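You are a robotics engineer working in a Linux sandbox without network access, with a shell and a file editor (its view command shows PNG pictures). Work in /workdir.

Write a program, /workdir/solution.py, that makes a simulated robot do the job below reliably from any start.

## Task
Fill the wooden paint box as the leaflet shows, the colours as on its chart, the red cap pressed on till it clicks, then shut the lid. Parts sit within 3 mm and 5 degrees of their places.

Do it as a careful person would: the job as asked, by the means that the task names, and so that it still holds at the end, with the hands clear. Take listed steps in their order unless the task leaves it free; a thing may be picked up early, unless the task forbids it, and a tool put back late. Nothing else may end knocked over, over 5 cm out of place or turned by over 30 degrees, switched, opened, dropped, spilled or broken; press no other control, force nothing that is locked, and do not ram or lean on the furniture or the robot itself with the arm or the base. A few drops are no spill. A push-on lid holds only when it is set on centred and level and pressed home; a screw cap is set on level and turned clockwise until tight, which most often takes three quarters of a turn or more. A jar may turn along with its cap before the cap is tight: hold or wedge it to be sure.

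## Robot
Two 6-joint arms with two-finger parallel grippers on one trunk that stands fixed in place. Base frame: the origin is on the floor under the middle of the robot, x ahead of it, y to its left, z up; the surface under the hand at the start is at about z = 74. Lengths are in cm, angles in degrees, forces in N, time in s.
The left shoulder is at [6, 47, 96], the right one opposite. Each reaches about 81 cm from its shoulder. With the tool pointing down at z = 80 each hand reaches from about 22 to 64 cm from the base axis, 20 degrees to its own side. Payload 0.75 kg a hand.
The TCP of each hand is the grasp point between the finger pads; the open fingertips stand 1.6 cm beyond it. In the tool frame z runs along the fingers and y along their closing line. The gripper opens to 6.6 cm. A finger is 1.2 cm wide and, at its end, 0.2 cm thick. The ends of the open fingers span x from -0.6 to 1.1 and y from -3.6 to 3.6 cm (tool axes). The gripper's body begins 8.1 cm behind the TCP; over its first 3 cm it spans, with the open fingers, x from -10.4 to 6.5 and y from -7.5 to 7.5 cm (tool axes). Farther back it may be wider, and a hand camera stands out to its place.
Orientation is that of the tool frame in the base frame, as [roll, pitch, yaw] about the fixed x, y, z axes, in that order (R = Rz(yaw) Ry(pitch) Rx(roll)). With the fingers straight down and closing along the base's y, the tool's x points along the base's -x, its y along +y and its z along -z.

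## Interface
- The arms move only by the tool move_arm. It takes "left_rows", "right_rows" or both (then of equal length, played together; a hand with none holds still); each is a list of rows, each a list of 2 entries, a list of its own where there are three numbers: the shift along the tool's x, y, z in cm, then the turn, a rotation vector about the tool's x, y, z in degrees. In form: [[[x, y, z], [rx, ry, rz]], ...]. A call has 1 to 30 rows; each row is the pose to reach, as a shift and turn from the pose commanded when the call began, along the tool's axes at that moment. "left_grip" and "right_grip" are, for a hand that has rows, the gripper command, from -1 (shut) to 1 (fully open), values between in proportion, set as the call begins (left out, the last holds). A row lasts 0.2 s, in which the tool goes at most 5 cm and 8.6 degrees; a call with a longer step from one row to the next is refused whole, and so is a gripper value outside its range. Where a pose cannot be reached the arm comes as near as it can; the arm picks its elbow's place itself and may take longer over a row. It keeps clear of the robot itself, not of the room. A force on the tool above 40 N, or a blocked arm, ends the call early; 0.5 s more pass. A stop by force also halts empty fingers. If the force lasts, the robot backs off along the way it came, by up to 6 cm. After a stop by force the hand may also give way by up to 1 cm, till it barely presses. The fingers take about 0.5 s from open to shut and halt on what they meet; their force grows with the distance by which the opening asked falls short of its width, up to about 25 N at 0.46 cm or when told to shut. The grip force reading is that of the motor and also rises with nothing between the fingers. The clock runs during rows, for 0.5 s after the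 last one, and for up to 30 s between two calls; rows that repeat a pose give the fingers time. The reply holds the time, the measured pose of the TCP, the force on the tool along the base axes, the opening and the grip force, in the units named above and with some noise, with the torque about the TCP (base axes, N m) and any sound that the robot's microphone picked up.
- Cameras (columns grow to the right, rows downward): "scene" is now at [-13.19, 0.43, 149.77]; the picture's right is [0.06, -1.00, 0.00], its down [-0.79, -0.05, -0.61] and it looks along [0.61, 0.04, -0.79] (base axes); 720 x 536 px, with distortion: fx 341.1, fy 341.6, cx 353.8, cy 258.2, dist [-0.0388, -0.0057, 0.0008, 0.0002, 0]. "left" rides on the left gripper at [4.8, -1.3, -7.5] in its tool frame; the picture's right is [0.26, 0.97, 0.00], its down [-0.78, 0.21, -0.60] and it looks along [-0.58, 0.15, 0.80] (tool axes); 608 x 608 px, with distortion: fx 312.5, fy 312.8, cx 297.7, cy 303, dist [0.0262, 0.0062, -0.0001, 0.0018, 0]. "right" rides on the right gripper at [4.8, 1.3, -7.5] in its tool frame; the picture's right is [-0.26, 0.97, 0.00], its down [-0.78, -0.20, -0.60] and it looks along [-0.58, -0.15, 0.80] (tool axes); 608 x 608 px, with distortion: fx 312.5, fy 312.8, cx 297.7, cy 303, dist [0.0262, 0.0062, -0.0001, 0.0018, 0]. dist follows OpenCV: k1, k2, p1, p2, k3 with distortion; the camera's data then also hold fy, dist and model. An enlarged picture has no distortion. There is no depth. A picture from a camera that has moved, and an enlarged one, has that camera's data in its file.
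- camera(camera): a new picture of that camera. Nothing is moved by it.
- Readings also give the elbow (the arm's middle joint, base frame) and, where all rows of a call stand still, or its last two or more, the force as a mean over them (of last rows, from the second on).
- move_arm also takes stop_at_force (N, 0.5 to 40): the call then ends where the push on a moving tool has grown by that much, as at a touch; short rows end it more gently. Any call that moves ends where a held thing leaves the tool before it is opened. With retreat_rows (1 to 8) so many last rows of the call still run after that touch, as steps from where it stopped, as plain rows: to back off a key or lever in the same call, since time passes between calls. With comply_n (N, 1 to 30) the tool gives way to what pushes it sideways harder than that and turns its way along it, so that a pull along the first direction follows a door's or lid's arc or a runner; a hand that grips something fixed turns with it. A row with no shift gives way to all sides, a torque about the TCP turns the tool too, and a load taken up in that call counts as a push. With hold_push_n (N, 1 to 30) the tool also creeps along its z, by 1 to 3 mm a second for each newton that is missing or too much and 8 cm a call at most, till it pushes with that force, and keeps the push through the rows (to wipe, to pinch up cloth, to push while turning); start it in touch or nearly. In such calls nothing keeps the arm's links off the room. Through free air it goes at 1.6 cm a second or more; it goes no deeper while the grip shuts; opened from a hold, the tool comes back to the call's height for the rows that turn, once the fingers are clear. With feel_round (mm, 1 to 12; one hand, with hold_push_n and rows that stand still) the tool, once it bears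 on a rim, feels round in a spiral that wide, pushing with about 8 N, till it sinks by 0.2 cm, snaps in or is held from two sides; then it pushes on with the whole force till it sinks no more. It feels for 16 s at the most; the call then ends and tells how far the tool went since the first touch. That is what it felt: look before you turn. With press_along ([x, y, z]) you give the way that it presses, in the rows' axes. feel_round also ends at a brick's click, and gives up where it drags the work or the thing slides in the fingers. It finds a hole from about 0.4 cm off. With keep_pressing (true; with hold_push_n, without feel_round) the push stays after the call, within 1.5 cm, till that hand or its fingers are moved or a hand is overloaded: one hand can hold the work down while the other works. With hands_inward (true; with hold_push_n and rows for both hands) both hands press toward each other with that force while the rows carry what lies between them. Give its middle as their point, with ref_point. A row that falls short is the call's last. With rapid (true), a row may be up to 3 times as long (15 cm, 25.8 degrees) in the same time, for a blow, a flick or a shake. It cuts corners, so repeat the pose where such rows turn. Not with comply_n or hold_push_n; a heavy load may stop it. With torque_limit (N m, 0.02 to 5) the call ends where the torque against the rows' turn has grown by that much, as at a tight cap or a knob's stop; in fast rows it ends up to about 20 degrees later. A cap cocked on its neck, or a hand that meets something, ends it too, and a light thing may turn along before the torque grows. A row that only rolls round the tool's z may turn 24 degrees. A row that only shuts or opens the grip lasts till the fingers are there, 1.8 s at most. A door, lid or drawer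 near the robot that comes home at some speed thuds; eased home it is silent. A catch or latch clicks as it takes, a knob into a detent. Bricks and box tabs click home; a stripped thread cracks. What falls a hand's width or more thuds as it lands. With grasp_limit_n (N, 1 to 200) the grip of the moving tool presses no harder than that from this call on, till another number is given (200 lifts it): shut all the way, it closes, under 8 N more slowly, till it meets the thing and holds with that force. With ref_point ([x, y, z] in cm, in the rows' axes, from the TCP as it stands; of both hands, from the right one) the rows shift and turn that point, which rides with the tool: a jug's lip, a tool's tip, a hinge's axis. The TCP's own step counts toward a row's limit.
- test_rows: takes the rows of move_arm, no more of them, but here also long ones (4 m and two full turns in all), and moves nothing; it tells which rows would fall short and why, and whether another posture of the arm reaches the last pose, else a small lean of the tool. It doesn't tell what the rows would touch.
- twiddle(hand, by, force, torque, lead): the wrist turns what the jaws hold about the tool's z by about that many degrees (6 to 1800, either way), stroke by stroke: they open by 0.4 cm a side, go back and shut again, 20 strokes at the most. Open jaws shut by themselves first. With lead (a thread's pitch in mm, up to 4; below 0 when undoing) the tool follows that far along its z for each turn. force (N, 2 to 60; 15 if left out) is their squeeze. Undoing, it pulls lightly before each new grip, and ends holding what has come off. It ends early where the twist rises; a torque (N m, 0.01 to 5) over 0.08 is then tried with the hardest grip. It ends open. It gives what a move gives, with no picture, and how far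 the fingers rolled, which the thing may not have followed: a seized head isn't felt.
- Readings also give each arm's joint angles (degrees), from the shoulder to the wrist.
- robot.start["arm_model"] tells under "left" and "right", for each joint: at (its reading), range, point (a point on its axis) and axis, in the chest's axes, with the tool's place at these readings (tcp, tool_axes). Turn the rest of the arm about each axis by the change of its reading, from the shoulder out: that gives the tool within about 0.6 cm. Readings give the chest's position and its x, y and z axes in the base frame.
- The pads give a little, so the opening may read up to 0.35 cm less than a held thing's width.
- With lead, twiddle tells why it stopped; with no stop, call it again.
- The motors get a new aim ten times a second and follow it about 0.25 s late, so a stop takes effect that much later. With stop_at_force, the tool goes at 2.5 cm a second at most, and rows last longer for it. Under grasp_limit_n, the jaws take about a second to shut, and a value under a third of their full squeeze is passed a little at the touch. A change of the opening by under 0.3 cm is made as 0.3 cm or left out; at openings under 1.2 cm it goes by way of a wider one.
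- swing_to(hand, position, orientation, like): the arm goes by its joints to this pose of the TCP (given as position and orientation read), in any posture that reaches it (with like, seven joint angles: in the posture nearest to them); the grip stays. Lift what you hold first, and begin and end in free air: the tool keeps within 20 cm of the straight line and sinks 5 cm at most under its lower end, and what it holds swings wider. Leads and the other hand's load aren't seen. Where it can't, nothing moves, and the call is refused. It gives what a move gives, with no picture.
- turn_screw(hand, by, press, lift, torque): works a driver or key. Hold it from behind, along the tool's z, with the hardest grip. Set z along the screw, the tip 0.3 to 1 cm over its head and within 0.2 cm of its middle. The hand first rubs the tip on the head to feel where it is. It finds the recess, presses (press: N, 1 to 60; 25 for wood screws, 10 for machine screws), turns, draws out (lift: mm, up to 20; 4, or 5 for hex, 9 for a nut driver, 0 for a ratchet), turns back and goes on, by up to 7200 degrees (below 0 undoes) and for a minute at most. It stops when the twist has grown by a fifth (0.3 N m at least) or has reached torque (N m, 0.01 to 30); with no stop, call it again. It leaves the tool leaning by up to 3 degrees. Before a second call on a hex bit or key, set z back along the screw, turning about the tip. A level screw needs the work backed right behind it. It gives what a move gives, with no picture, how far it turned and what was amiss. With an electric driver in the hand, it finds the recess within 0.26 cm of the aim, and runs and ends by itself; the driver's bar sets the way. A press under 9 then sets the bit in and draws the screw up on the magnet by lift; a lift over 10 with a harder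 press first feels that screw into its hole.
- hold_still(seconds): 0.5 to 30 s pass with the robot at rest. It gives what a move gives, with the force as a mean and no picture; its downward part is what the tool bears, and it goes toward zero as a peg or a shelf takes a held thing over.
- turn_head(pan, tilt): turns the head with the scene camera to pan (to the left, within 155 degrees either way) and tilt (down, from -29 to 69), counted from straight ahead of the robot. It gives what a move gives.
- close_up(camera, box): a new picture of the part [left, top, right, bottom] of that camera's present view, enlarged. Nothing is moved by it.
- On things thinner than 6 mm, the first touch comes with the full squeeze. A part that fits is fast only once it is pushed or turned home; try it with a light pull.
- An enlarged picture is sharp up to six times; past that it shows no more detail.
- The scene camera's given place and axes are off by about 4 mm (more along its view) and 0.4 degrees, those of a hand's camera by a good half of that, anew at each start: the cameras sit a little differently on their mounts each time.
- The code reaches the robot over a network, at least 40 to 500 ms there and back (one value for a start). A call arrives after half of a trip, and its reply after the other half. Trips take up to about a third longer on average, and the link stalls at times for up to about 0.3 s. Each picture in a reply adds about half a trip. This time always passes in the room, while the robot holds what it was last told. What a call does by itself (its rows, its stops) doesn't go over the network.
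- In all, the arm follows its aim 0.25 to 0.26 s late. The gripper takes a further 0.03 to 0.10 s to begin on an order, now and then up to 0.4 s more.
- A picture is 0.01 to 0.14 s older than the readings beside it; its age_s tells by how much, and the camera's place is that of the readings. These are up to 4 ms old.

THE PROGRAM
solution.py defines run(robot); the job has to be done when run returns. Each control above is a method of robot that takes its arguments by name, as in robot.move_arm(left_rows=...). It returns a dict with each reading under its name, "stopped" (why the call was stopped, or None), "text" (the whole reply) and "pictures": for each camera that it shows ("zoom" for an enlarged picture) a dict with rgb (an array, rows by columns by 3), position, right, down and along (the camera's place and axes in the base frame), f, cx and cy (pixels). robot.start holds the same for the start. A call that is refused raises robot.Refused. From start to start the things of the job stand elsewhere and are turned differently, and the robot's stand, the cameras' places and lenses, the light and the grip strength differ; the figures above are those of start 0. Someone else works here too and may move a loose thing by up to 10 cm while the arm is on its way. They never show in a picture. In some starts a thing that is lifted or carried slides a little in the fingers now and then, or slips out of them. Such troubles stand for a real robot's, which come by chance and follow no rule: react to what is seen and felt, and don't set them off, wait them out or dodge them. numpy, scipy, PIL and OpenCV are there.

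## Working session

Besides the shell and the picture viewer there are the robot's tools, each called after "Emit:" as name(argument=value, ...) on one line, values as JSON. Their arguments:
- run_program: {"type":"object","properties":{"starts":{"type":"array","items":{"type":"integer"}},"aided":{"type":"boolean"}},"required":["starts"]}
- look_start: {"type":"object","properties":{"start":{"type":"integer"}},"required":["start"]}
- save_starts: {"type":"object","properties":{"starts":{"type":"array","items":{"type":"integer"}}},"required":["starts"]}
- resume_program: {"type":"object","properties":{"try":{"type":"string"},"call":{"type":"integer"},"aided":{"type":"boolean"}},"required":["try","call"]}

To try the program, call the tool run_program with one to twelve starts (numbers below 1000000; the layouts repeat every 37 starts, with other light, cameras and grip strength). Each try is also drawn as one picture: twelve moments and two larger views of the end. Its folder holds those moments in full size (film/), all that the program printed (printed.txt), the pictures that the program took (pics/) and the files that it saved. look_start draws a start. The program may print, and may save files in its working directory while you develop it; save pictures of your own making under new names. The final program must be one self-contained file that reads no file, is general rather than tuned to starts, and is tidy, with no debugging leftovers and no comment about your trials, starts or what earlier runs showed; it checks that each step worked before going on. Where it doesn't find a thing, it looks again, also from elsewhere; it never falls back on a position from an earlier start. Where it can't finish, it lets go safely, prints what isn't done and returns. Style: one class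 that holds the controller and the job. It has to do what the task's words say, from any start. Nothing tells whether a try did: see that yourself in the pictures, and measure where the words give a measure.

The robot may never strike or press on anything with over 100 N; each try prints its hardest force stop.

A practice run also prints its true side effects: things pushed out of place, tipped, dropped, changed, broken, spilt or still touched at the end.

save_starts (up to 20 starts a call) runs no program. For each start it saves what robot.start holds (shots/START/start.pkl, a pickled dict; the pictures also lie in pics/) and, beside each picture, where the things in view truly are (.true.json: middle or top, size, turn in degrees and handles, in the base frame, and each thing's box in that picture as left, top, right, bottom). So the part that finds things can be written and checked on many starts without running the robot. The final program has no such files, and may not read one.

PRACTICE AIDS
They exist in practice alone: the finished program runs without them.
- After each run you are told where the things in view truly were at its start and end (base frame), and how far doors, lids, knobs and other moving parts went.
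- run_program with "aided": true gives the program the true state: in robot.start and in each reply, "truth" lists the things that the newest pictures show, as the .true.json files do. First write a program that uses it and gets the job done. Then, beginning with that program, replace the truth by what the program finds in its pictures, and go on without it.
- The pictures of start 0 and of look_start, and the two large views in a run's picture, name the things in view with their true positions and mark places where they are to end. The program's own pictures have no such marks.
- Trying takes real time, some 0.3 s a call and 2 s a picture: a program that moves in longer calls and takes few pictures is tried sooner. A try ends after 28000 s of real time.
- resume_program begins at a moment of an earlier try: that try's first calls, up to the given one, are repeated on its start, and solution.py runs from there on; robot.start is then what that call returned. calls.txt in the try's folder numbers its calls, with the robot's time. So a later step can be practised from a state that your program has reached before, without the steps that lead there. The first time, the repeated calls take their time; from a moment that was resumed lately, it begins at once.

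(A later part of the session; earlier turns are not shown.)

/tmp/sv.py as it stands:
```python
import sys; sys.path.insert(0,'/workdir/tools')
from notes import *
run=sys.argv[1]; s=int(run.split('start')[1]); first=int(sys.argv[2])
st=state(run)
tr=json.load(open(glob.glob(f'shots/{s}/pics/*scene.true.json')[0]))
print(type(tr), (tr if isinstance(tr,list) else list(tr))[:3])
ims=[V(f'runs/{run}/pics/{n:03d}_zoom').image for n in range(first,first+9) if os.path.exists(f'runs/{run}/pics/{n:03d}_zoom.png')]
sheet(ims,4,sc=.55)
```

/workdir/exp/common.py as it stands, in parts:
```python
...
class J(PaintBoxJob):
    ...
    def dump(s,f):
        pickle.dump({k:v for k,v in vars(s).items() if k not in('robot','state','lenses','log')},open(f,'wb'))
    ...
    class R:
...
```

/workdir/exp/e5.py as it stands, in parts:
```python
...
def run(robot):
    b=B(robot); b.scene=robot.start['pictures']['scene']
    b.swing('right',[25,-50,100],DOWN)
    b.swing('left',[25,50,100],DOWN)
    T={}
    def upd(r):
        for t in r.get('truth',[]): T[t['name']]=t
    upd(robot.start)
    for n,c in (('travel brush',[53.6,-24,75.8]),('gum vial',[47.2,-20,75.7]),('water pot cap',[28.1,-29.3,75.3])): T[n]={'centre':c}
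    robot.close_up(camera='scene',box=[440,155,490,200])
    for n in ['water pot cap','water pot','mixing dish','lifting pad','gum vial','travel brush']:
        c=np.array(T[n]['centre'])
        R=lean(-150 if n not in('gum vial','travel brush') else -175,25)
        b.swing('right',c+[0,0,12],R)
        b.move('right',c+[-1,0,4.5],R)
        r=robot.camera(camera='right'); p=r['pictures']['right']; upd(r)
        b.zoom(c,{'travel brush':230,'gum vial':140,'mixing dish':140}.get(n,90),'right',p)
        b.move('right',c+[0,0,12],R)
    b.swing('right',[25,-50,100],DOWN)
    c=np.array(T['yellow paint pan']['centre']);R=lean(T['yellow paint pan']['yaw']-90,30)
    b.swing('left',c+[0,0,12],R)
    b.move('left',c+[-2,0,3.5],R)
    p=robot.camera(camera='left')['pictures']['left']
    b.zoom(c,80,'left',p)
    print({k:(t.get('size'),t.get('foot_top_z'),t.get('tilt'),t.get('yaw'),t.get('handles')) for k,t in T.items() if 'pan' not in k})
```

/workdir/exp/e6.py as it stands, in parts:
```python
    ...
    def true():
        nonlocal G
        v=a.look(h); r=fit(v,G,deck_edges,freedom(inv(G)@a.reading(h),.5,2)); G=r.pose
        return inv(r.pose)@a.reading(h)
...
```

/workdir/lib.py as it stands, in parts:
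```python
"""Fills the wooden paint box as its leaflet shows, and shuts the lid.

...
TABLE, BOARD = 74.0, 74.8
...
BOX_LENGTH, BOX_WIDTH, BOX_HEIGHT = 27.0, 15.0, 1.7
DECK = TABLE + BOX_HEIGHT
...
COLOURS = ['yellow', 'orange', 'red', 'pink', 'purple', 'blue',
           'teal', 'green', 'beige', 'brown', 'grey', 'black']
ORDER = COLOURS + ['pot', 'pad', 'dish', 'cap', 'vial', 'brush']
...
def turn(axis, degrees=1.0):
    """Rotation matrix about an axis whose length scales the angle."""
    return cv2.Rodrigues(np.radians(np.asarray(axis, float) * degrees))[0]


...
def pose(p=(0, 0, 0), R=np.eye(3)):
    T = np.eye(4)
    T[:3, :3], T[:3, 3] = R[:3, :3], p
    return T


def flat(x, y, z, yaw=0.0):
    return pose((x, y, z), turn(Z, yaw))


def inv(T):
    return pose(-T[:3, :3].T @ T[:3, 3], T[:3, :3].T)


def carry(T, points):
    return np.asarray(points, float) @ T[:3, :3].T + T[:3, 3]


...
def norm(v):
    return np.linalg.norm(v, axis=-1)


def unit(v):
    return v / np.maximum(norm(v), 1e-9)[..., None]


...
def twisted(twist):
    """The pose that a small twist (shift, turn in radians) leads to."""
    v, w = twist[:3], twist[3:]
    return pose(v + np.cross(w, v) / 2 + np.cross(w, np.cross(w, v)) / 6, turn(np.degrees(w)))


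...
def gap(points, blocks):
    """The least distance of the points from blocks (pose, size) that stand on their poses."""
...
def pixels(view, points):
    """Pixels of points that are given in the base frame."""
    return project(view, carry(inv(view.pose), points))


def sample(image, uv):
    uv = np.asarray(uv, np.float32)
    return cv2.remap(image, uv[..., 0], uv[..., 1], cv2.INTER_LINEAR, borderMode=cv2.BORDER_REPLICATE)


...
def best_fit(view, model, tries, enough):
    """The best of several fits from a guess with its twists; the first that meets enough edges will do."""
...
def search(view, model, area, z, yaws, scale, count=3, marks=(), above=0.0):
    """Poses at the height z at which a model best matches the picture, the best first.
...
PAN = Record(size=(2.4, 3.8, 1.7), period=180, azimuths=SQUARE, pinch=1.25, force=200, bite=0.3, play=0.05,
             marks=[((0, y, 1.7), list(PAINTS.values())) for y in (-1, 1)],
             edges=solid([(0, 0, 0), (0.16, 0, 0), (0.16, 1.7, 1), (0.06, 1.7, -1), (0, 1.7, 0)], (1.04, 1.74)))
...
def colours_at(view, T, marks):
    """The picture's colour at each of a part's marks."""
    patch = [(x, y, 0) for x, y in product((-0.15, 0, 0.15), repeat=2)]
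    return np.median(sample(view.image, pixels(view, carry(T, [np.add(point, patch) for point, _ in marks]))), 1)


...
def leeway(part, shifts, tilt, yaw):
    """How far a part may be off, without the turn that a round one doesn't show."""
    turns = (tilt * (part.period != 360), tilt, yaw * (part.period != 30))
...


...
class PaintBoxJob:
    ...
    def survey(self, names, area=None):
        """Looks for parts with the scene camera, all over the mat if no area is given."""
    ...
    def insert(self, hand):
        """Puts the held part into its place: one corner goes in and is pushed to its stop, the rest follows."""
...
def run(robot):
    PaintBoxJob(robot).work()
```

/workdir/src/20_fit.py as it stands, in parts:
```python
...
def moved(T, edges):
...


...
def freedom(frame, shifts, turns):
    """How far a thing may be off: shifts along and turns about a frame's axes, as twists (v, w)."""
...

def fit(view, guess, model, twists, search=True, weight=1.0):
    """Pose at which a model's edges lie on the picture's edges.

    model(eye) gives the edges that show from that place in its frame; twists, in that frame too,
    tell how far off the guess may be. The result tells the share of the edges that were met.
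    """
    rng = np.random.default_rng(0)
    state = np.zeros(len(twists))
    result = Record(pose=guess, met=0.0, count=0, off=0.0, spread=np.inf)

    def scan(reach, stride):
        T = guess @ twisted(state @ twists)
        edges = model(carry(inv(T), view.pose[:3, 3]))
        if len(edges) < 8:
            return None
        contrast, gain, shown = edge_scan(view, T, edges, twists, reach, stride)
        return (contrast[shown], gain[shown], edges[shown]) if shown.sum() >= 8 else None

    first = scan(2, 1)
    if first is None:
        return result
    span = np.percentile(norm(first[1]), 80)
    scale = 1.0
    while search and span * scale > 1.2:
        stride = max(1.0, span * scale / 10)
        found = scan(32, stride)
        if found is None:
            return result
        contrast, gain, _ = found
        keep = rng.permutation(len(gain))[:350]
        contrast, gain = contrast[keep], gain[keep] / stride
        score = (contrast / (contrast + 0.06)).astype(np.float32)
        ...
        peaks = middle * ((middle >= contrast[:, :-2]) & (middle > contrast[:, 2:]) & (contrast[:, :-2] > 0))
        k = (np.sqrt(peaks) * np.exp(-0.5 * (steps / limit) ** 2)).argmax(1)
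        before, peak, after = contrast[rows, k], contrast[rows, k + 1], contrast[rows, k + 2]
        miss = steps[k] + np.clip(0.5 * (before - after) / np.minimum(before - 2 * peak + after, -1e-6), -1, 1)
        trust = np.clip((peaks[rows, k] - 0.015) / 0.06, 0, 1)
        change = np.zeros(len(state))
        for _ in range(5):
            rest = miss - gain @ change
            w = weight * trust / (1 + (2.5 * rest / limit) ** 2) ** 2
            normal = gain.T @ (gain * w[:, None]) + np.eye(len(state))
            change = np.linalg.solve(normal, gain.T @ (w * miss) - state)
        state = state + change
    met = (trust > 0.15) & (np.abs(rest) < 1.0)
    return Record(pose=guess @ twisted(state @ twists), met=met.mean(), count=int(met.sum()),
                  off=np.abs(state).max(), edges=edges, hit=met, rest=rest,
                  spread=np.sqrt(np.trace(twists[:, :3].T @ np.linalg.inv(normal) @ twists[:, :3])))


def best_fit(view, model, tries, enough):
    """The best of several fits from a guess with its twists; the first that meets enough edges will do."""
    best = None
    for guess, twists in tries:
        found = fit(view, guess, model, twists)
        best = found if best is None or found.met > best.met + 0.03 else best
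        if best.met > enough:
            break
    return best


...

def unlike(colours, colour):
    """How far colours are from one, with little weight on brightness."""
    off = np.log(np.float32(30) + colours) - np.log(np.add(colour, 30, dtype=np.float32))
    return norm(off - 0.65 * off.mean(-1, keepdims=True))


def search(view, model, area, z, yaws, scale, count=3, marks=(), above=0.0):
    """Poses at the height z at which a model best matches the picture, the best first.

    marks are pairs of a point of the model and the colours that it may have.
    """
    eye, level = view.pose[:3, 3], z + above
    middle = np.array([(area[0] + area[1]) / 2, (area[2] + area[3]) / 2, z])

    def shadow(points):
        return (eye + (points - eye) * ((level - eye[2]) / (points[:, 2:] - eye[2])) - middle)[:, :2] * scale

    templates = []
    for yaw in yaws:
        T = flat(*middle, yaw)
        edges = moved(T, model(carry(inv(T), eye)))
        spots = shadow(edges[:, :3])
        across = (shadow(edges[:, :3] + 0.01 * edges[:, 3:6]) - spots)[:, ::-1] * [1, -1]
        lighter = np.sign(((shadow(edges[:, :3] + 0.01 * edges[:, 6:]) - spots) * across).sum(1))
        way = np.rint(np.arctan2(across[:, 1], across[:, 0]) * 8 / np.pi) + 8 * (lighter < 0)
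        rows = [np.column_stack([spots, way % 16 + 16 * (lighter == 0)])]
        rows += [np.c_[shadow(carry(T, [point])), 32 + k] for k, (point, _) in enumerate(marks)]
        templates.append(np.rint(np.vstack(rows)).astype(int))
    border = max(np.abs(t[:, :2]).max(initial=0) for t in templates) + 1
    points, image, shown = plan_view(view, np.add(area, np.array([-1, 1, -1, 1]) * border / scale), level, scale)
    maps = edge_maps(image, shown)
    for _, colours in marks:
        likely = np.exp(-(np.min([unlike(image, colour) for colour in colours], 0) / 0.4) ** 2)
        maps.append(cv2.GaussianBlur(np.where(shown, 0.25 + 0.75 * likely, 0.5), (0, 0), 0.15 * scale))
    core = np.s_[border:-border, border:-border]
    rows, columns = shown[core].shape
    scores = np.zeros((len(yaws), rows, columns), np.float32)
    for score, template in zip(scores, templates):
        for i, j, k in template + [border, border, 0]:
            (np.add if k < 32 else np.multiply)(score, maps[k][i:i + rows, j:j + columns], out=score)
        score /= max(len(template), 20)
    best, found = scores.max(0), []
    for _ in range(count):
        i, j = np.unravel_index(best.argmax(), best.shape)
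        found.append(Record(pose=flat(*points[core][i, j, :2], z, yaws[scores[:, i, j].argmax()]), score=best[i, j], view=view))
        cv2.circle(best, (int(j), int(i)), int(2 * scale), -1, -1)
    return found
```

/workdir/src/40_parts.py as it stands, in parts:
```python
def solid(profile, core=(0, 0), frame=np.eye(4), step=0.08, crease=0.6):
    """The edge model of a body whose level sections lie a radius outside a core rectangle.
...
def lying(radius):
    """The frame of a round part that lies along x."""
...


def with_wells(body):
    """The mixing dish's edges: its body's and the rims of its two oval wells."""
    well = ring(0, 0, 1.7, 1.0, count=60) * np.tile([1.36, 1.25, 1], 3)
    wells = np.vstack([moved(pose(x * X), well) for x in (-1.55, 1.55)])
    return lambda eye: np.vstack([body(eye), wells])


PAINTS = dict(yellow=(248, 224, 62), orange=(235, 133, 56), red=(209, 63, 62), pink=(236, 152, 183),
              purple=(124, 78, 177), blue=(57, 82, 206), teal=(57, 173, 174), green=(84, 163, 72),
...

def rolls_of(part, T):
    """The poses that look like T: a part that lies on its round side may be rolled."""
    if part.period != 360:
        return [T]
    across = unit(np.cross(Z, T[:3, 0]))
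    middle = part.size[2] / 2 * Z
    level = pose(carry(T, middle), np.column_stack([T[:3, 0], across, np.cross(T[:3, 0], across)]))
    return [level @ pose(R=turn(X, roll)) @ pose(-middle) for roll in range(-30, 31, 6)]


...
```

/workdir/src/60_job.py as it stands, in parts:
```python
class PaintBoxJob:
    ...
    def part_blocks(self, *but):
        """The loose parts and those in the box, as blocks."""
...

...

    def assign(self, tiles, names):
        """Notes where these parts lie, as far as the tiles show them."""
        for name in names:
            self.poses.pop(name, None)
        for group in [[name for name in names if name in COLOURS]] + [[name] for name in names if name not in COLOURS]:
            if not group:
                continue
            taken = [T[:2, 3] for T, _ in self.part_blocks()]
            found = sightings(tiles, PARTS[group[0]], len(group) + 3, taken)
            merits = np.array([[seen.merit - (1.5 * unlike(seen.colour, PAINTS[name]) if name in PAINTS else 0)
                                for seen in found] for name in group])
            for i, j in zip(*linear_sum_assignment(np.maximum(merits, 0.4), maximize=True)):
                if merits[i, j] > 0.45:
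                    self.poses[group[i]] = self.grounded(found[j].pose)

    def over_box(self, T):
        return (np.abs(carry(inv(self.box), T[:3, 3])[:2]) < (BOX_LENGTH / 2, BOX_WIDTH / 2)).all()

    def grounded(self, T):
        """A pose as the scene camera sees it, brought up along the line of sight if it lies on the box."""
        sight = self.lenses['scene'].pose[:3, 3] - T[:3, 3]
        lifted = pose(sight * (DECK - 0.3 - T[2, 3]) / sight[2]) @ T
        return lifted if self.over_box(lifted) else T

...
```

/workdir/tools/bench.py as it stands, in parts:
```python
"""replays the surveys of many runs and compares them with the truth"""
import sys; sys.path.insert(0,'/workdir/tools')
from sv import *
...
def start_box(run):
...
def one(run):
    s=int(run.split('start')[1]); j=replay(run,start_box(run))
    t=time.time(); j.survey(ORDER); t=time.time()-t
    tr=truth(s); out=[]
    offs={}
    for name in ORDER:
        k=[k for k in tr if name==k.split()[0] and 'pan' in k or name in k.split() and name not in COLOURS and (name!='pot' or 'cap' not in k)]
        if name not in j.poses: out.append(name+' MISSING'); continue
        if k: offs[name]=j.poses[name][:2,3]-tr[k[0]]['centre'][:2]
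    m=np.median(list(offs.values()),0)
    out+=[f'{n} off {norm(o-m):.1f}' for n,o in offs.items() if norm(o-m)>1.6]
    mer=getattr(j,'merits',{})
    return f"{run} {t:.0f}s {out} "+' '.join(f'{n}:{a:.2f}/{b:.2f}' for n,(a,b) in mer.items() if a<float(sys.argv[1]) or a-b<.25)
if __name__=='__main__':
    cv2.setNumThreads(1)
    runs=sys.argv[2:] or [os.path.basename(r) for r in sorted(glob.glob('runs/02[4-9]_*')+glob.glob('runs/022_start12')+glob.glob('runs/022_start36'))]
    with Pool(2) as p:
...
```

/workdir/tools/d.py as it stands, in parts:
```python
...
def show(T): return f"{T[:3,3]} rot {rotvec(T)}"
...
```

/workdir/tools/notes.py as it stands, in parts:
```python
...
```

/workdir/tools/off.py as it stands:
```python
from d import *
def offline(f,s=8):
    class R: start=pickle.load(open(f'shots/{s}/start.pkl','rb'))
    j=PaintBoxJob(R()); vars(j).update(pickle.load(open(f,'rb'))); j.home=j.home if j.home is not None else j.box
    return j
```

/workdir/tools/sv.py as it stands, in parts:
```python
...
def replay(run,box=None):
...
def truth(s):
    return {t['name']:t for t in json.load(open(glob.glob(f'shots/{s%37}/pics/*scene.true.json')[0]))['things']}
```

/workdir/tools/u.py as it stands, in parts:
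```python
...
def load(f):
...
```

View /workdir/view/a.png

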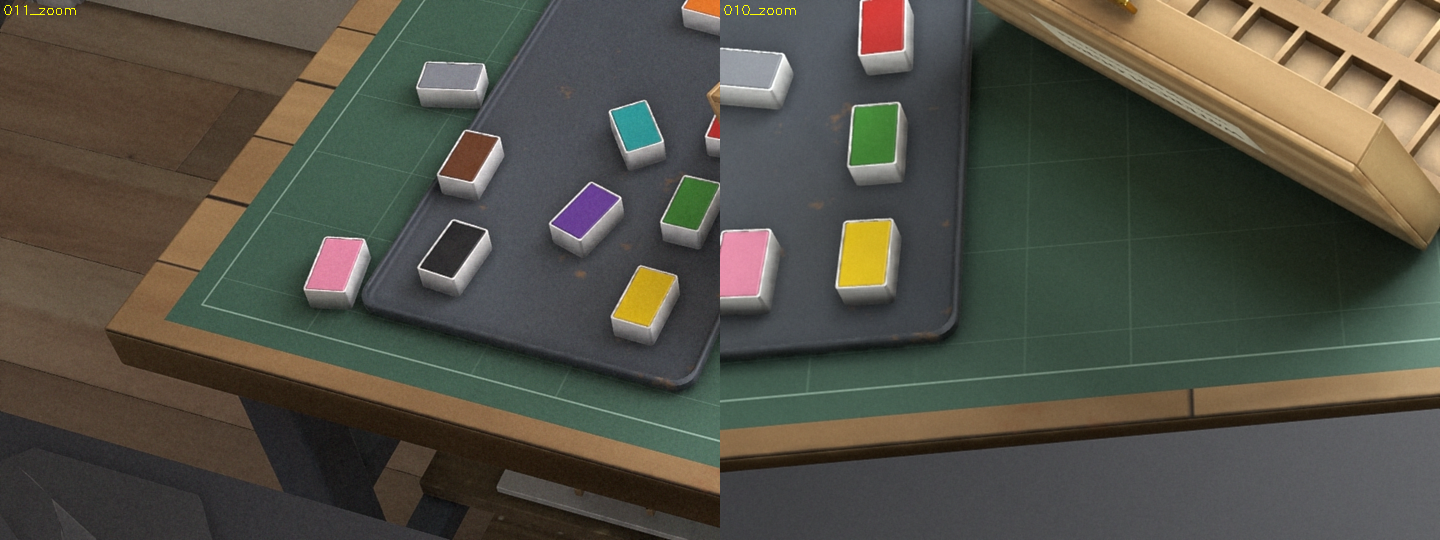

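```bash
cd /workdir; cat > /tmp/col.py <<'E'
import sys; sys.path.insert(0,'/workdir/tools')
from bench import *
import re
def one(run):
    s=int(run.split('start')[1]); j=replay(run,start_box(run)); tr=truth(s); T=[]
    j.assign=lambda tiles,names:T.extend(tiles)
    j.survey(ORDER); out=[]
    b=tr['wooden paint box']; d=(start_box(run) if start_box(run) is not None else j.box)[:2,3]-b['centre'][:2]
    for c in COLOURS:
        t=tr[c+' paint pan']; g=flat(*(t['centre'][:2]+d),t['centre'][2]-.85,t['yaw'])
        best=None
        for v,a in T:
            if not(a[0]<=g[0,3]<=a[1] and a[2]<=g[1,3]<=a[3]): continue
            if sample(v.hidden,pixels(v,carry(g,[[[0,0,1.7]]]))).max()>.5: continue
            f=best_fit(v,PAN.edges,[(g@flat(0,0,0,y),leeway(PAN,(.4,.4,.1),0,3)) for y in (0,90)],.7)
            if f.met>.5: out.append((run,c,colours_at(v,f.pose,PAN.marks).mean(0),f.met))
    return out
if __name__=='__main__':
    runs=[os.path.basename(r) for r in sorted(glob.glob('runs/02[4-9]_*')+glob.glob('runs/022_start12')+glob.glob('runs/022_start36'))]
    with Pool(2) as p: D=sum(p.map(one,runs),[])
    H=[]
    for f in glob.glob('runs/024*/log.txt'):
        for l in open(f):
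            m=re.search(r'(sight|seated|load) (\w+) .*met (\S+) .*rgb \[(.*?)\]',l)
            if m and float(m[3])>.6: H.append((m[1],m[2],np.array(m[4].split(),float),float(m[3])))
    pickle.dump((D,H),open('/tmp/col.pkl','wb'))
    for c in COLOURS:
        for E in (D,H):
            a=np.array([d[2] for d in E if d[1]==c]); n=a/a.sum(1,keepdims=True)
            print(c,len(a),np.median(a,0).round(),'sum',a.sum(1).min().round(),a.sum(1).max().round(),'chroma',n.mean(0).round(3),n.std(0).round(3))
E
OMP_NUM_THREADS=1 python3 /tmp/col.py
```

```text
multiprocessing.pool.RemoteTraceback: 
"""
Traceback (most recent call last):
  File "/tmp/col.py", line 10, in one
    t=tr[c+' paint pan']; g=flat(*(t['centre'][:2]+d),t['centre'][2]-.85,t['yaw'])
      ~~^^^^^^^^^^^^^^^^
KeyError: 'beige paint pan'
"""

The above exception was the direct cause of the following exception:

Traceback (most recent call last):
  File "/tmp/col.py", line 20, in <module>
    with Pool(2) as p: D=sum(p.map(one,runs),[])
                             ~~~~~^^^^^^^^^^
KeyError: 'beige paint pan'
```

```bash
cd /workdir; python3 - <<'E'
s=open('tools/sv.py').read()
s=s.replace("""    return {t['name']:t for t in json.load(open(glob.glob(f'shots/{s%37}/pics/*scene.true.json')[0]))['things']}""","""    return {t['name']:t for f in glob.glob(f'shots/{s%37}/pics/*.true.json') for t in json.load(open(f))['things']}""")
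open('tools/sv.py','w').write(s)
E
sed -i "s/        t=tr\[c+' paint pan'\]; /        if c+' paint pan' not in tr: continue\n        t=tr[c+' paint pan']; /" /tmp/col.py; OMP_NUM_THREADS=1 python3 /tmp/col.py
```

```text
yellow 16 [241. 208.  41.] sum 340.0 577.0 chroma [0.49 0.42 0.09] [0.02 0.01 0.02]
yellow 17 [232. 194.  41.] sum 380.0 510.0 chroma [0.49 0.42 0.09] [0.01 0.01 0.01]
orange 17 [227. 120.  44.] sum 330.0 462.0 chroma [0.58 0.31 0.11] [0.01 0.01 0.01]
orange 16 [194. 108.  52.] sum 186.0 435.0 chroma [0.55 0.3  0.14] [0.02 0.01 0.02]
red 15 [197.  54.  51.] sum 237.0 369.0 chroma [0.65 0.18 0.17] [0.01 0.   0.01]
red 20 [184.  62.  59.] sum 181.0 366.0 chroma [0.61 0.2  0.19] [0.05 0.02 0.03]
pink 18 [231. 144. 174.] sum 440.0 628.0 chroma [0.42 0.26 0.31] [0.01 0.   0.01]
pink 20 [218. 134. 160.] sum 383.0 636.0 chroma [0.42 0.26 0.31] [0.01 0.01 0.01]
purple 16 [117.  70. 158.] sum 301.0 401.0 chroma [0.33 0.2  0.47] [0.01 0.   0.01]
purple 20 [116.  78. 159.] sum 222.0 428.0 chroma [0.33 0.22 0.45] [0.01 0.01 0.02]
blue 17 [ 53.  73. 190.] sum 272.0 451.0 chroma [0.17 0.24 0.59] [0.03 0.02 0.04]
blue 19 [ 69.  83. 185.] sum 209.0 408.0 chroma [0.2  0.25 0.56] [0.03 0.01 0.04]
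teal 17 [ 51. 157. 160.] sum 300.0 445.0 chroma [0.14 0.43 0.43] [0.01 0.01 0.01]
teal 26 [ 52. 140. 138.] sum 190.0 433.0 chroma [0.15 0.43 0.42] [0.03 0.01 0.02]
green 15 [ 76. 148.  62.] sum 208.0 339.0 chroma [0.27 0.51 0.22] [0.01 0.01 0.01]
green 19 [ 69. 139.  56.] sum 139.0 339.0 chroma [0.26 0.52 0.21] [0.01 0.02 0.01]
beige 13 [218. 174. 133.] sum 428.0 635.0 chroma [0.4  0.34 0.26] [0.01 0.   0.01]
beige 23 [203. 170. 130.] sum 302.0 587.0 chroma [0.4  0.34 0.26] [0.01 0.   0.01]
brown 16 [114.  69.  50.] sum 192.0 289.0 chroma [0.49 0.3  0.21] [0.01 0.   0.01]
brown 50 [96. 60. 43.] sum 131.0 320.0 chroma [0.48 0.3  0.22] [0.02 0.   0.02]
grey 18 [143. 145. 152.] sum 360.0 554.0 chroma [0.33 0.33 0.34] [0.01 0.   0.01]
grey 21 [132. 132. 137.] sum 317.0 538.0 chroma [0.33 0.33 0.34] [0.01 0.   0.01]
black 16 [50. 49. 49.] sum 116.0 187.0 chroma [0.34 0.33 0.33] [0.01 0.   0.01]
black 21 [51. 51. 52.] sum 110.0 271.0 chroma [0.34 0.33 0.33] [0.01 0.   0.01]
```

```bash
cd /workdir; cp -r src /tmp/src_bak_024; python3 - <<'E'
s=open('src/20_fit.py').read()
a=s.index('def unlike('); b=s.index('def search(')
s=s[:a]+'''def tone(colours):
    """Colours as their shares of red, green and blue, and their brightness with less weight."""
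    level = np.float32(colours).sum(-1, keepdims=True) + 30
    return np.concatenate([3 * (np.float32(colours) + 10) / level, 0.28 * np.log(level)], -1)


def unlike(colours, choices):
    """How far colours are from the nearest of some choices."""
    tones = tone(colours)
    return np.min([norm(tones - choice) for choice in tone(choices)], 0)


def facing(marks, eye):
    """The marks (point, normal, colours that it may have) that show well from the eye."""
    return [mark for mark in marks if unit(eye - mark[0]) @ mark[1] > 0.3]


'''+s[b:]
s=s.replace('''    """Poses at the height z at which a model best matches the picture, the best first.

    marks are pairs of a point of the model and the colours that it may have.
    """
''','''    """Poses at the height z at which a model's edges and marks best match the picture, the best first."""
''')
s=s.replace('''    templates = []
    for yaw in yaws:''','''    templates, palettes = [], list({colours for _, _, colours in marks})
    for yaw in yaws:''')
s=s.replace('''        rows += [np.c_[shadow(carry(T, [point])), 32 + k] for k, (point, _) in enumerate(marks)]
''','''        rows += [np.c_[shadow(carry(T, [point])), 32 + palettes.index(colours)]
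                 for point, _, colours in facing(marks, carry(inv(T), eye))]
''')
s=s.replace('''    for _, colours in marks:
        likely = np.exp(-(np.min([unlike(image, colour) for colour in colours], 0) / 0.4) ** 2)
''','''    for colours in palettes:
        likely = np.exp(-(unlike(image, colours) / 0.3) ** 2)
''')
s=s.replace('''        found.append(Record(pose=flat(*points[core][i, j, :2], z, yaws[scores[:, i, j].argmax()]), score=best[i, j], view=view))
''','''        found.append(Record(pose=flat(*points[core][i, j, :2], z, yaws[scores[:, i, j].argmax()]), score=best[i, j]))
''')
s=s.replace("def fit(view, guess, model, twists, search=True, weight=1.0):","def fit(view, guess, model, twists, slop=1.0):")
s=s.replace("while search and span","while span").replace("w = weight * trust","w = trust")
s=s.replace("(np.abs(rest) < 1.0)","(np.abs(rest) < slop)")
s=s.replace('''The result tells the share of the edges that were met.
''','''The result tells the share of the edges that were met
    within slop pixels.
''')
s=s.replace('''    result = Record(pose=guess, met=0.0, count=0, off=0.0, spread=np.inf)''','''    result = Record(pose=guess, met=0.0, count=0)''')
s=s.replace('''    return Record(pose=guess @ twisted(state @ twists), met=met.mean(), count=int(met.sum()),
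                  off=np.abs(state).max(), edges=edges, hit=met, rest=rest,
                  spread=np.sqrt(np.trace(twists[:, :3].T @ np.linalg.inv(normal) @ twists[:, :3])))
''','''    return Record(pose=guess @ twisted(state @ twists), met=met.mean(), count=int(met.sum()), edges=edges, hit=met)
''')
s=s.replace("def best_fit(view, model, tries, enough):","def best_fit(view, model, tries, enough, slop=1.0):").replace("found = fit(view, guess, model, twists)\n        best","found = fit(view, guess, model, twists, slop)\n        best")
open('src/20_fit.py','w').write(s)

s=open('src/40_parts.py').read()
a=s.index('PAINTS = dict('); b=s.index('def rolls_of(')
s=s[:a]+'''def on_top(colours, *points):
    """Marks on a part's upper side."""
    return [(np.array(point), Z, colours) for point in points]


def round_about(colours, size, under=None):
    """Marks in the middle of a part's sides, and on its underside."""
    sides = [(way * size / 2 + size[2] / 2 * Z, way, colours) for way in (X, Y, -X, -Y)]
    return sides + [(y * size[1] * Y, -Z, under or colours) for y in (-0.25, 0.25)]


def pan(paints):
    """A paint pan that holds one of these paints."""
    size = (2.4, 3.8, 1.7)
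    return Record(size=size, period=180, azimuths=SQUARE, pinch=1.25, force=200, bite=0.3, play=0.05,
                  marks=on_top(paints, (0, -1, 1.7), (0, 1, 1.7)) + round_about(WHITE, size),
                  edges=solid([(0, 0, 0), (0.16, 0, 0), (0.16, 1.7, 1), (0.06, 1.7, -1), (0, 1.7, 0)], (1.04, 1.74)))


PAINTS = dict(yellow=(238, 203, 41), orange=(220, 118, 46), red=(195, 56, 53), pink=(228, 141, 170),
              purple=(117, 73, 158), blue=(57, 76, 190), teal=(51, 152, 152), green=(74, 145, 60),
              beige=(212, 174, 133), brown=(108, 66, 47), grey=(140, 141, 147), black=(51, 50, 50))
WHITE, CREAM = ((235, 235, 235), (160, 160, 160)), ((235, 228, 210),)
BLACK, STEEL = ((55, 55, 58),), ((70, 71, 75), (130, 132, 136))
FOAM, RED = ((225, 175, 75), (250, 210, 115)), ((220, 70, 70), (240, 125, 130))
SQUARE, ROUND = (0, 90, 180, 270), range(0, 360, 30)
LEANS = np.arange(-135, 136, 7.5)
ANY_PAN = pan(tuple(PAINTS.values()))
PARTS = {name: pan((paint,)) for name, paint in PAINTS.items()}
PARTS['pot'] = Record(size=(3.2, 3.2, 2.0), period=30, azimuths=ROUND, pinch=0.85, force=200, bite=0.3, play=0.05,
                      marks=on_top(STEEL, (0, -0.6, 2), (0, 0.6, 2)) + round_about(STEEL + WHITE, (3.2, 3.2, 1.6)),
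                      edges=solid([(0, 0, 0), (1.6, 0, 0), (1.6, 1.3, 0), (1.4, 1.3, 0), (1.4, 1.84, 0),
                                   (1.29, 2, 0), (0, 2, 0)], crease=0.95))
PARTS['pad'] = Record(size=(2.6, 3.8, 1.9), period=180, azimuths=SQUARE, pinch=1.05, force=4, bite=0.45, play=0.05,
                      marks=on_top(FOAM, (0, -1.1, 1.9), (0, 1.1, 1.9)) + round_about(FOAM, (2.6, 3.8, 1.9)),
                      edges=solid([(0, 0, 0), (0.15, 0.04, 0), (0.26, 0.15, 0), (0.3, 0.3, 0), (0.3, 1.6, 0),
                                   (0.26, 1.75, 0), (0.15, 1.86, 0), (0, 1.9, 0), (-0.1, 1.9, 0)], (1.0, 1.6)))
PARTS['dish'] = Record(size=(6.6, 3.8, 1.7), period=180, azimuths=(0, 180), pinch=1.15, force=200, bite=0.3, play=0.05,
                       marks=on_top(WHITE, (0, 1.3, 1.7), (0, -1.3, 1.7), (2.7, 1.3, 1.7), (-2.7, -1.3, 1.7))
                       + round_about(WHITE, (6.6, 3.8, 1.7)),
                       edges=with_wells(solid([(0, 0, 1), (0.03, 0, 1), (0.03, 1.7, 1), (0, 1.7, 1)], (3.27, 1.87))))
PARTS['cap'] = Record(size=(3.3, 3.3, 1.0), period=30, azimuths=ROUND, pinch=0.35, force=200, bite=0.3, play=0.05,
                      marks=on_top(RED, (1, 0, 1), (-0.5, 0.9, 1), (-0.5, -0.9, 1)) + round_about(RED, (3.3, 3.3, 1.0)),
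                      edges=solid([(0, 0, 0), (1.655, 0, 0), (1.655, 0.92, 0), (1.56, 1.02, 0.1), (0, 1.02, 0)]))
PARTS['vial'] = Record(size=(6.0, 1.8, 1.8), period=360, azimuths=(0, 180), pinch=0.6, force=200, bite=0.55, play=0.2,
                       marks=on_top(CREAM, (-1.6, 0, 1.7), (0, 0, 1.7)) + on_top(BLACK + STEEL, (2.4, 0, 1.7)),
                       edges=solid([(0, -3, 0), (0.79, -3, 0), (0.91, -2.85, 0), (0.92, -2.21, 1), (0.92, 0.61, 0),
                                    (0.9, 1.1, 0), (0.77, 1.69, -1), (0.89, 1.69, -1), (0.89, 2.93, -1), (0.82, 3, -1),
                                    (0, 3, 0)], frame=lying(0.9)))
PARTS['brush'] = Record(size=(15.4, 1.15, 1.15), period=360, azimuths=(0, 180), pinch=0.3, force=200, bite=0.65, play=0.2,
                        marks=on_top(STEEL, (-3, 0, 0.6), (2, 0, 0.6)) + on_top(WHITE + CREAM, (4, 0, 0.9))
                        + on_top(((95, 70, 62),), (6, 0, 0.6)),
                        edges=solid([(0, -7.7, -1), (0.37, -7.7, -1), (0.52, -5, -1), (0.56, -2, -1), (0.58, 2.97, 1),
                                     (0.53, 5, -1), (0.5, 5.9, -1), (0.29, 6.8, -1), (0.03, 7.7, 0)],
                                    frame=lying(0.575), step=0.15))


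def colours_at(view, T, marks):
    """The picture's colour at each of a part's marks."""
    patch = [(x, y, 0) for x, y in product((-0.12, 0, 0.12), repeat=2)]
    return np.median(sample(view.image, pixels(view, carry(T, [point + patch for point, _, _ in marks]))), 1)


def discord(view, T, marks):
    """How far the picture's colours are from those of a part's marks."""
    marks = facing(marks, carry(inv(T), view.pose[:3, 3]))
    if not marks:
        return 0.6
    return np.mean([min(0.6, unlike(seen, colours)) for seen, (_, _, colours) in zip(colours_at(view, T, marks), marks)])


def leeway(part, shifts, tilt, yaw):
    """How far a part may be off, without the turn that a round one doesn't show."""
    turns = (tilt * (part.period != 360), tilt, yaw * (part.period != 30))
    return freedom(pose(part.size[2] / 2 * Z), shifts, turns)


def attitudes(part):
    """The poses in which a part can rest on level ground with its middle over the origin, upright first."""
    turns = [np.eye(3)]
    if part.period != 360:
        turns += [turn(X, 180)] + [turn(axis, 90) for axis, length in ((X, part.size[1]), (Y, part.size[0]))
                                   if length < 2.5 * part.size[2] and (part.period != 30 or axis is X)]
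    return [pose(np.abs(R[2]) @ part.size / 2 * Z, R) @ pose(-part.size[2] / 2 * Z) for R in turns]


def guesses_of(view, area, part, rest, count):
    """The likeliest poses in an area of a part that rests in an attitude."""
    span = part.period if abs(rest[2, 2]) > 0.5 else 360
    marks = [(carry(rest, point), rest[:3, :3] @ normal, colours) for point, normal, colours in part.marks]
    found = search(view, lambda eye: moved(rest, part.edges(carry(inv(rest), eye))[::3]), area, TABLE + 0.5,
                   np.arange(0, span, 30 if span == 30 else min(7.5, 45 / part.size[0])), 6, count, marks,
                   np.abs(rest[2, :3]) @ part.size)
    return [Record(pose=guess.pose @ rest, score=guess.score, view=view, rest=rest) for guess in found]


def sightings(tiles, part, rests, count, taken):
    """The likeliest poses of parts of one shape in tiles (view, area), but for those on the taken blocks."""
    guesses = [guess for tile, rest in product(tiles, rests) for guess in guesses_of(*tile, part, rest, count)]
    found, middle = [], part.size[2] / 2 * Z
    for guess in sorted(guesses, key=lambda guess: -guess.score):
        spot = carry(guess.pose, middle)
        if (len(found) == count * len(rests) or gap(spot[None], taken) < 0.4
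                or any(seen.rest is guess.rest and norm(seen.spot - spot) < 2 for seen in found)):
            continue
        level = inv(guess.rest) @ pose(carry(guess.rest, middle))
        seen = fit(guess.view, guess.pose, part.edges, freedom(level, (0.2, 0.2, 0.1), (0, 0, 3)))
        if seen.met < 0.8:
            tilted = fit(guess.view, seen.pose, part.edges, leeway(part, 0.2, 10, 5))
            seen = tilted if tilted.met > seen.met + 0.1 else seen
        guess.pose, guess.spot, guess.merit = seen.pose, carry(seen.pose, middle), seen.met + guess.score
        guess.met = seen.met
        found.append(guess)
    return found


'''+s[b:]
s=s.replace('''    return lambda eye: np.vstack([body(eye), wells])''','''    return lambda eye: np.vstack([body(eye), wells]) if eye[2] > 3 else body(eye)''')
open('src/40_parts.py','w').write(s)

s=open('src/60_job.py').read()
a=s.index('    def assign('); b=s.index('    def over_box(')
s=s[:a]+'''    def assign(self, tiles, names, tumbled=False):
        """Notes where these parts lie, as far as the tiles show them."""
        for name in names:
            self.poses.pop(name, None)
        pans = [name for name in names if name in COLOURS]
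        for group in [pans] * bool(pans) + [[name] for name in reversed(names) if name not in pans]:
            part = ANY_PAN if len(group) > 1 else PARTS[group[0]]
            rests = attitudes(part)[:None if tumbled else 1]
            found = sightings(tiles, part, rests, len(group) + 4, self.part_blocks())
            merits = np.array([[seen.merit - 2 * discord(seen.view, seen.pose, PARTS[name].marks) for seen in found]
                               for name in group])
            for i, j in zip(*linear_sum_assignment(np.maximum(merits, 0.4), maximize=True)):
                self.note('merit', group[i], merits[i], j, found)
                if merits[i, j] > 0.5:
                    self.poses[group[i]] = self.grounded(found[j].pose, found[j].view.pose[:3, 3])

'''+s[b:]
s=s.replace('''    def grounded(self, T):
        """A pose as the scene camera sees it, brought up along the line of sight if it lies on the box."""
        sight = self.lenses['scene'].pose[:3, 3] - T[:3, 3]
        lifted = pose(sight * (DECK - 0.3 - T[2, 3]) / sight[2]) @ T
''','''    def grounded(self, T, eye):
        """A pose as it is seen from the eye, brought up along the line of sight if it lies on the box."""
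        sight = eye - T[:3, 3]
        lifted = pose(sight * (BOX_HEIGHT - 0.8) / sight[2]) @ T
''')
open('src/60_job.py','w').write(s)
s=open('tools/bench.py').read()
s=s.replace("    t=time.time(); j.survey(ORDER)","""    j.merits={}; j.cols={}
    def note(kind,name,m,k,found):
        others=[m[i] for i in range(len(m)) if norm(found[i].spot-found[k].spot)>2 and (name not in COLOURS or True)]
        j.merits[name]=(m[k],max(others,default=0)); f=found[k]
        marks=facing(PARTS[name].marks,carry(inv(f.pose),f.view.pose[:3,3]))
        j.cols[name]=(f.met,f.score,[(tuple(np.round(n,0)),tuple(p.round(1)),c) for (p,n,_),c in zip(marks,colours_at(f.view,f.pose,marks))])
    j.note=note
    t=time.time(); j.survey(ORDER); pickle.dump(j.cols,open(f'/tmp/cols_{run}.pkl','wb'))""").replace("a-b<.25","a-b<.2")
open('tools/bench.py','w').write(s)
E
tools/build.sh; OMP_NUM_THREADS=1 python3 tools/bench.py .62
```

```text
022_start12 11s ['yellow MISSING', 'red MISSING', 'purple MISSING', 'blue MISSING', 'teal MISSING', 'green MISSING', 'beige MISSING', 'brown MISSING', 'black MISSING', 'pot MISSING', 'pad off 42.4'] yellow:-0.54/0.48 red:-0.23/0.33 purple:-0.50/0.36 blue:-0.46/0.24 teal:-0.64/0.24 green:0.09/0.24 beige:0.40/0.58 brown:-0.17/0.44 black:-0.22/0.52 pad:0.65/0.52 pot:-0.39/0.23
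022_start36 11s ['yellow MISSING', 'orange MISSING', 'red MISSING', 'purple MISSING', 'blue MISSING', 'green MISSING', 'beige MISSING', 'brown MISSING', 'black MISSING', 'pot MISSING', 'pad MISSING', 'cap MISSING'] yellow:-0.30/0.15 orange:-0.42/0.15 red:-0.17/0.15 purple:-0.04/0.29 blue:-0.40/0.15 green:-0.38/0.15 beige:0.19/0.52 brown:-0.18/0.31 black:-0.13/0.46 cap:-0.29/-0.22 pad:0.45/0.37 pot:0.27/0.21
024_start2 11s ['pot MISSING'] grey:0.83/0.75 pot:0.30/0.13
024_start22 11s ['pot MISSING'] orange:0.72/0.57 pink:0.84/0.68 black:0.81/0.62 brush:0.61/0.16 pot:0.29/0.23
024_start33 11s ['pot MISSING', 'pad MISSING'] yellow:0.55/0.38 orange:0.60/0.48 grey:0.85/0.73 vial:0.52/0.33 pad:0.30/0.20 pot:0.30/0.24
024_start8 11s [] pink:0.77/0.65 pad:0.51/0.33 pot:0.53/0.28
025_start37 11s ['beige MISSING', 'pot MISSING'] beige:0.19/0.52 black:0.77/0.59 brush:0.61/0.21 pad:0.55/0.25 pot:0.43/0.37
025_start38 11s ['pot MISSING', 'vial MISSING'] black:0.87/0.74 brush:0.60/0.10 vial:0.29/0.26 pot:0.38/0.35
025_start40 11s ['red MISSING', 'beige MISSING'] red:-0.32/0.35 beige:0.11/0.52 pot:0.52/0.38
025_start41 11s ['cap MISSING'] black:0.74/0.65 brush:0.52/0.27 cap:0.44/-0.21 pot:0.58/0.43
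025_start42 11s ['pot MISSING'] yellow:0.73/0.62 grey:0.76/0.56 pot:0.48/0.32
025_start43 11s ['green MISSING', 'pot MISSING'] green:-0.36/0.22 cap:0.56/-0.32 pot:0.41/0.34
025_start44 12s ['pot MISSING'] pot:0.32/0.23
025_start46 11s ['pot MISSING'] black:0.68/0.70 pot:0.46/0.45
025_start47 13s ['pot MISSING'] teal:0.57/0.34 grey:0.76/0.60 pot:0.47/0.27
025_start48 13s ['beige MISSING', 'pot MISSING'] beige:0.11/0.56 grey:0.77/0.60 pot:0.45/0.24
025_start50 13s ['pot MISSING'] pot:0.44/0.37
025_start51 14s [] orange:0.62/0.43 pink:0.56/0.47 purple:0.57/0.15 blue:0.62/0.15 teal:0.60/0.15 brown:0.58/0.49 black:0.62/0.47 brush:0.52/0.17 pot:0.51/0.22
```

```bash
cd /workdir; sed -i "s/+glob.glob('runs\/022_start12')+glob.glob('runs\/022_start36')//" tools/bench.py; rm /tmp/cols_022*; python3 - <<'E'
import sys; sys.path.insert(0,'/workdir/tools')
from d import *
C={f[10:-4]:pickle.load(open(f,'rb')) for f in sorted(glob.glob('/tmp/cols_*.pkl'))}
for name in ['yellow','grey','black','pot','pad','dish','cap','vial','brush']:
    a=np.array([C[r][name][:2] for r in C]); print(name,'met',a[:,0].round(2),'score',a[:,1].round(2))
    G={}
    for r in C:
        for n,p,c in C[r][name][2]: G.setdefault(p if name in('vial','brush') else n[2],[]).append(c)
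    for k,v in G.items():
        v=np.array(v); print('   ',k,len(v),'med',np.median(v,0),'sum pct',np.percentile(v.sum(1),[5,25,75,95]).round(),'chroma sd',(v/v.sum(1,keepdims=True)).std(0).round(3))
E
```

```text
yellow met [0.77 0.73 0.68 0.74 0.83 0.9  0.67 0.84 0.63 0.9  0.75 0.8  0.77 0.77 0.87 0.9 ] score [0.22 0.22 0.14 0.2  0.23 0.21 0.22 0.21 0.24 0.2  0.2  0.22 0.25 0.26 0.23 0.14]
    1.0 32 med [241.22 207.06  41.77] sum pct [358. 457. 528. 560.] chroma sd [0.02 0.01 0.02]
    0.0 17 med [119.84 117.29 117.64] sum pct [245. 258. 406. 474.] chroma sd [0.01 0.   0.01]
grey met [0.71 0.75 0.67 0.74 0.66 0.81 0.64 0.77 0.66 0.82 0.73 0.8  0.57 0.71 0.67 0.69] score [0.24 0.26 0.27 0.27 0.23 0.31 0.23 0.27 0.24 0.22 0.27 0.28 0.28 0.21 0.26 0.2 ]
    1.0 32 med [142.84 144.47 150.88] sum pct [379. 404. 485. 528.] chroma sd [0.01 0.   0.01]
    0.0 20 med [149.43 149.88 153.06] sum pct [343. 399. 497. 584.] chroma sd [0.01 0.   0.01]
black met [0.77 0.63 0.69 0.66 0.62 0.63 0.61 0.53 0.64 0.73 0.64 0.67 0.61 0.64 0.67 0.65] score [0.33 0.29 0.32 0.33 0.27 0.3  0.29 0.27 0.26 0.32 0.32 0.21 0.3  0.29 0.28 0.21]
    1.0 32 med [49.93 48.94 49.5 ] sum pct [116. 138. 163. 182.] chroma sd [0.01 0.   0.01]
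    0.0 24 med [144.44 143.94 144.33] sum pct [285. 355. 499. 558.] chroma sd [0.01 0.   0.01]
pot met [0.36 0.26 0.28 0.74 0.74 0.31 0.77 0.8  0.4  0.31 0.28 0.34 0.81 0.72 0.37 0.75] score [0.16 0.18 0.18 0.14 0.14 0.18 0.1  0.16 0.18 0.15 0.19 0.18 0.13 0.14 0.17 0.13]
    1.0 32 med [76.16 77.88 83.89] sum pct [147. 208. 294. 390.] chroma sd [0.01 0.   0.01]
    -0.0 21 med [88.18 76.32 62.18] sum pct [152. 197. 272. 319.] chroma sd [0.06 0.03 0.05]
pad met [0.95 0.88 0.54 0.44 0.72 0.84 0.8  0.77 0.93 0.88 1.   0.97 0.84 0.81 0.96 0.94] score [0.19 0.17 0.15 0.2  0.14 0.19 0.28 0.15 0.19 0.2  0.29 0.18 0.27 0.16 0.2  0.22]
    1.0 32 med [242.67 203.08 114.27] sum pct [448. 517. 594. 626.] chroma sd [0.02 0.01 0.02]
    0.0 21 med [121.88  87.42  48.49] sum pct [200. 218. 285. 508.] chroma sd [0.03 0.01 0.03]
dish met [0.88 0.7  0.83 0.85 0.78 0.85 0.89 0.88 0.84 0.85 0.81 0.58 0.88 0.68 0.84 0.78] score [0.27 0.32 0.44 0.46 0.28 0.28 0.38 0.37 0.36 0.36 0.39 0.3  0.33 0.35 0.31 0.3 ]
    1.0 64 med [254.56 254.6  254.37] sum pct [717. 750. 764. 765.] chroma sd [0. 0. 0.]
    0.0 20 med [126.9  113.79 106.49] sum pct [267. 307. 418. 525.] chroma sd [0.02 0.01 0.01]
cap met [1.   0.96 0.96 0.92 0.9  0.71 0.88 0.85 0.88 0.72 0.88 0.91 0.97 0.78 0.97 0.98] score [0.11 0.23 0.12 0.13 0.15 0.22 0.14 0.03 0.07 0.14 0.19 0.11 0.13 0.15 0.2  0.12]
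    1.0 48 med [246.59 130.29 130.33] sum pct [368. 476. 531. 572.] chroma sd [0.04 0.02 0.02]
    0.0 24 med [81.23 25.54 18.95] sum pct [ 80. 109. 170. 200.] chroma sd [0.04 0.02 0.03]
vial met [0.7  0.84 0.55 0.85 0.81 0.38 0.89 0.79 0.8  0.84 0.86 0.85 0.84 0.68 0.88 0.86] score [0.25 0.26 0.12 0.25 0.26 0.13 0.23 0.11 0.22 0.25 0.25 0.27 0.28 0.24 0.29 0.25]
    (np.float64(-1.6), np.float64(0.0), np.float64(1.7)) 16 med [254.5  254.3  239.47] sum pct [631. 723. 761. 765.] chroma sd [0.01 0.   0.01]
    (np.float64(0.0), np.float64(0.0), np.float64(1.7)) 16 med [254.56 254.51 246.48] sum pct [704. 732. 762. 765.] chroma sd [0.01 0.   0.01]
    (np.float64(2.4), np.float64(0.0), np.float64(1.7)) 16 med [135.04 137.17 141.64] sum pct [333. 380. 434. 546.] chroma sd [0.01 0.   0.01]
brush met [0.62 0.55 0.83 0.57 0.57 0.67 0.69 0.66 0.72 0.64 0.63 0.61 0.62 0.62 0.63 0.61] score [0.21 0.19 0.2  0.2  0.18 0.09 0.21 0.08 0.17 0.16 0.17 0.19 0.2  0.19 0.2  0.13]
    (np.float64(-3.0), np.float64(0.0), np.float64(0.6)) 16 med [59.1  55.63 58.93] sum pct [150. 162. 194. 321.] chroma sd [0.02 0.   0.02]
    (np.float64(2.0), np.float64(0.0), np.float64(0.6)) 16 med [54.67 53.89 55.89] sum pct [141. 158. 176. 196.] chroma sd [0.01 0.   0.01]
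    (np.float64(4.0), np.float64(0.0), np.float64(0.9)) 16 med [225.35 223.67 216.07] sum pct [539. 550. 702. 759.] chroma sd [0.01 0.   0.01]
    (np.float64(6.0), np.float64(0.0), np.float64(0.6)) 16 med [82.4  63.01 54.17] sum pct [176. 190. 210. 225.] chroma sd [0.01 0.   0.01]
```

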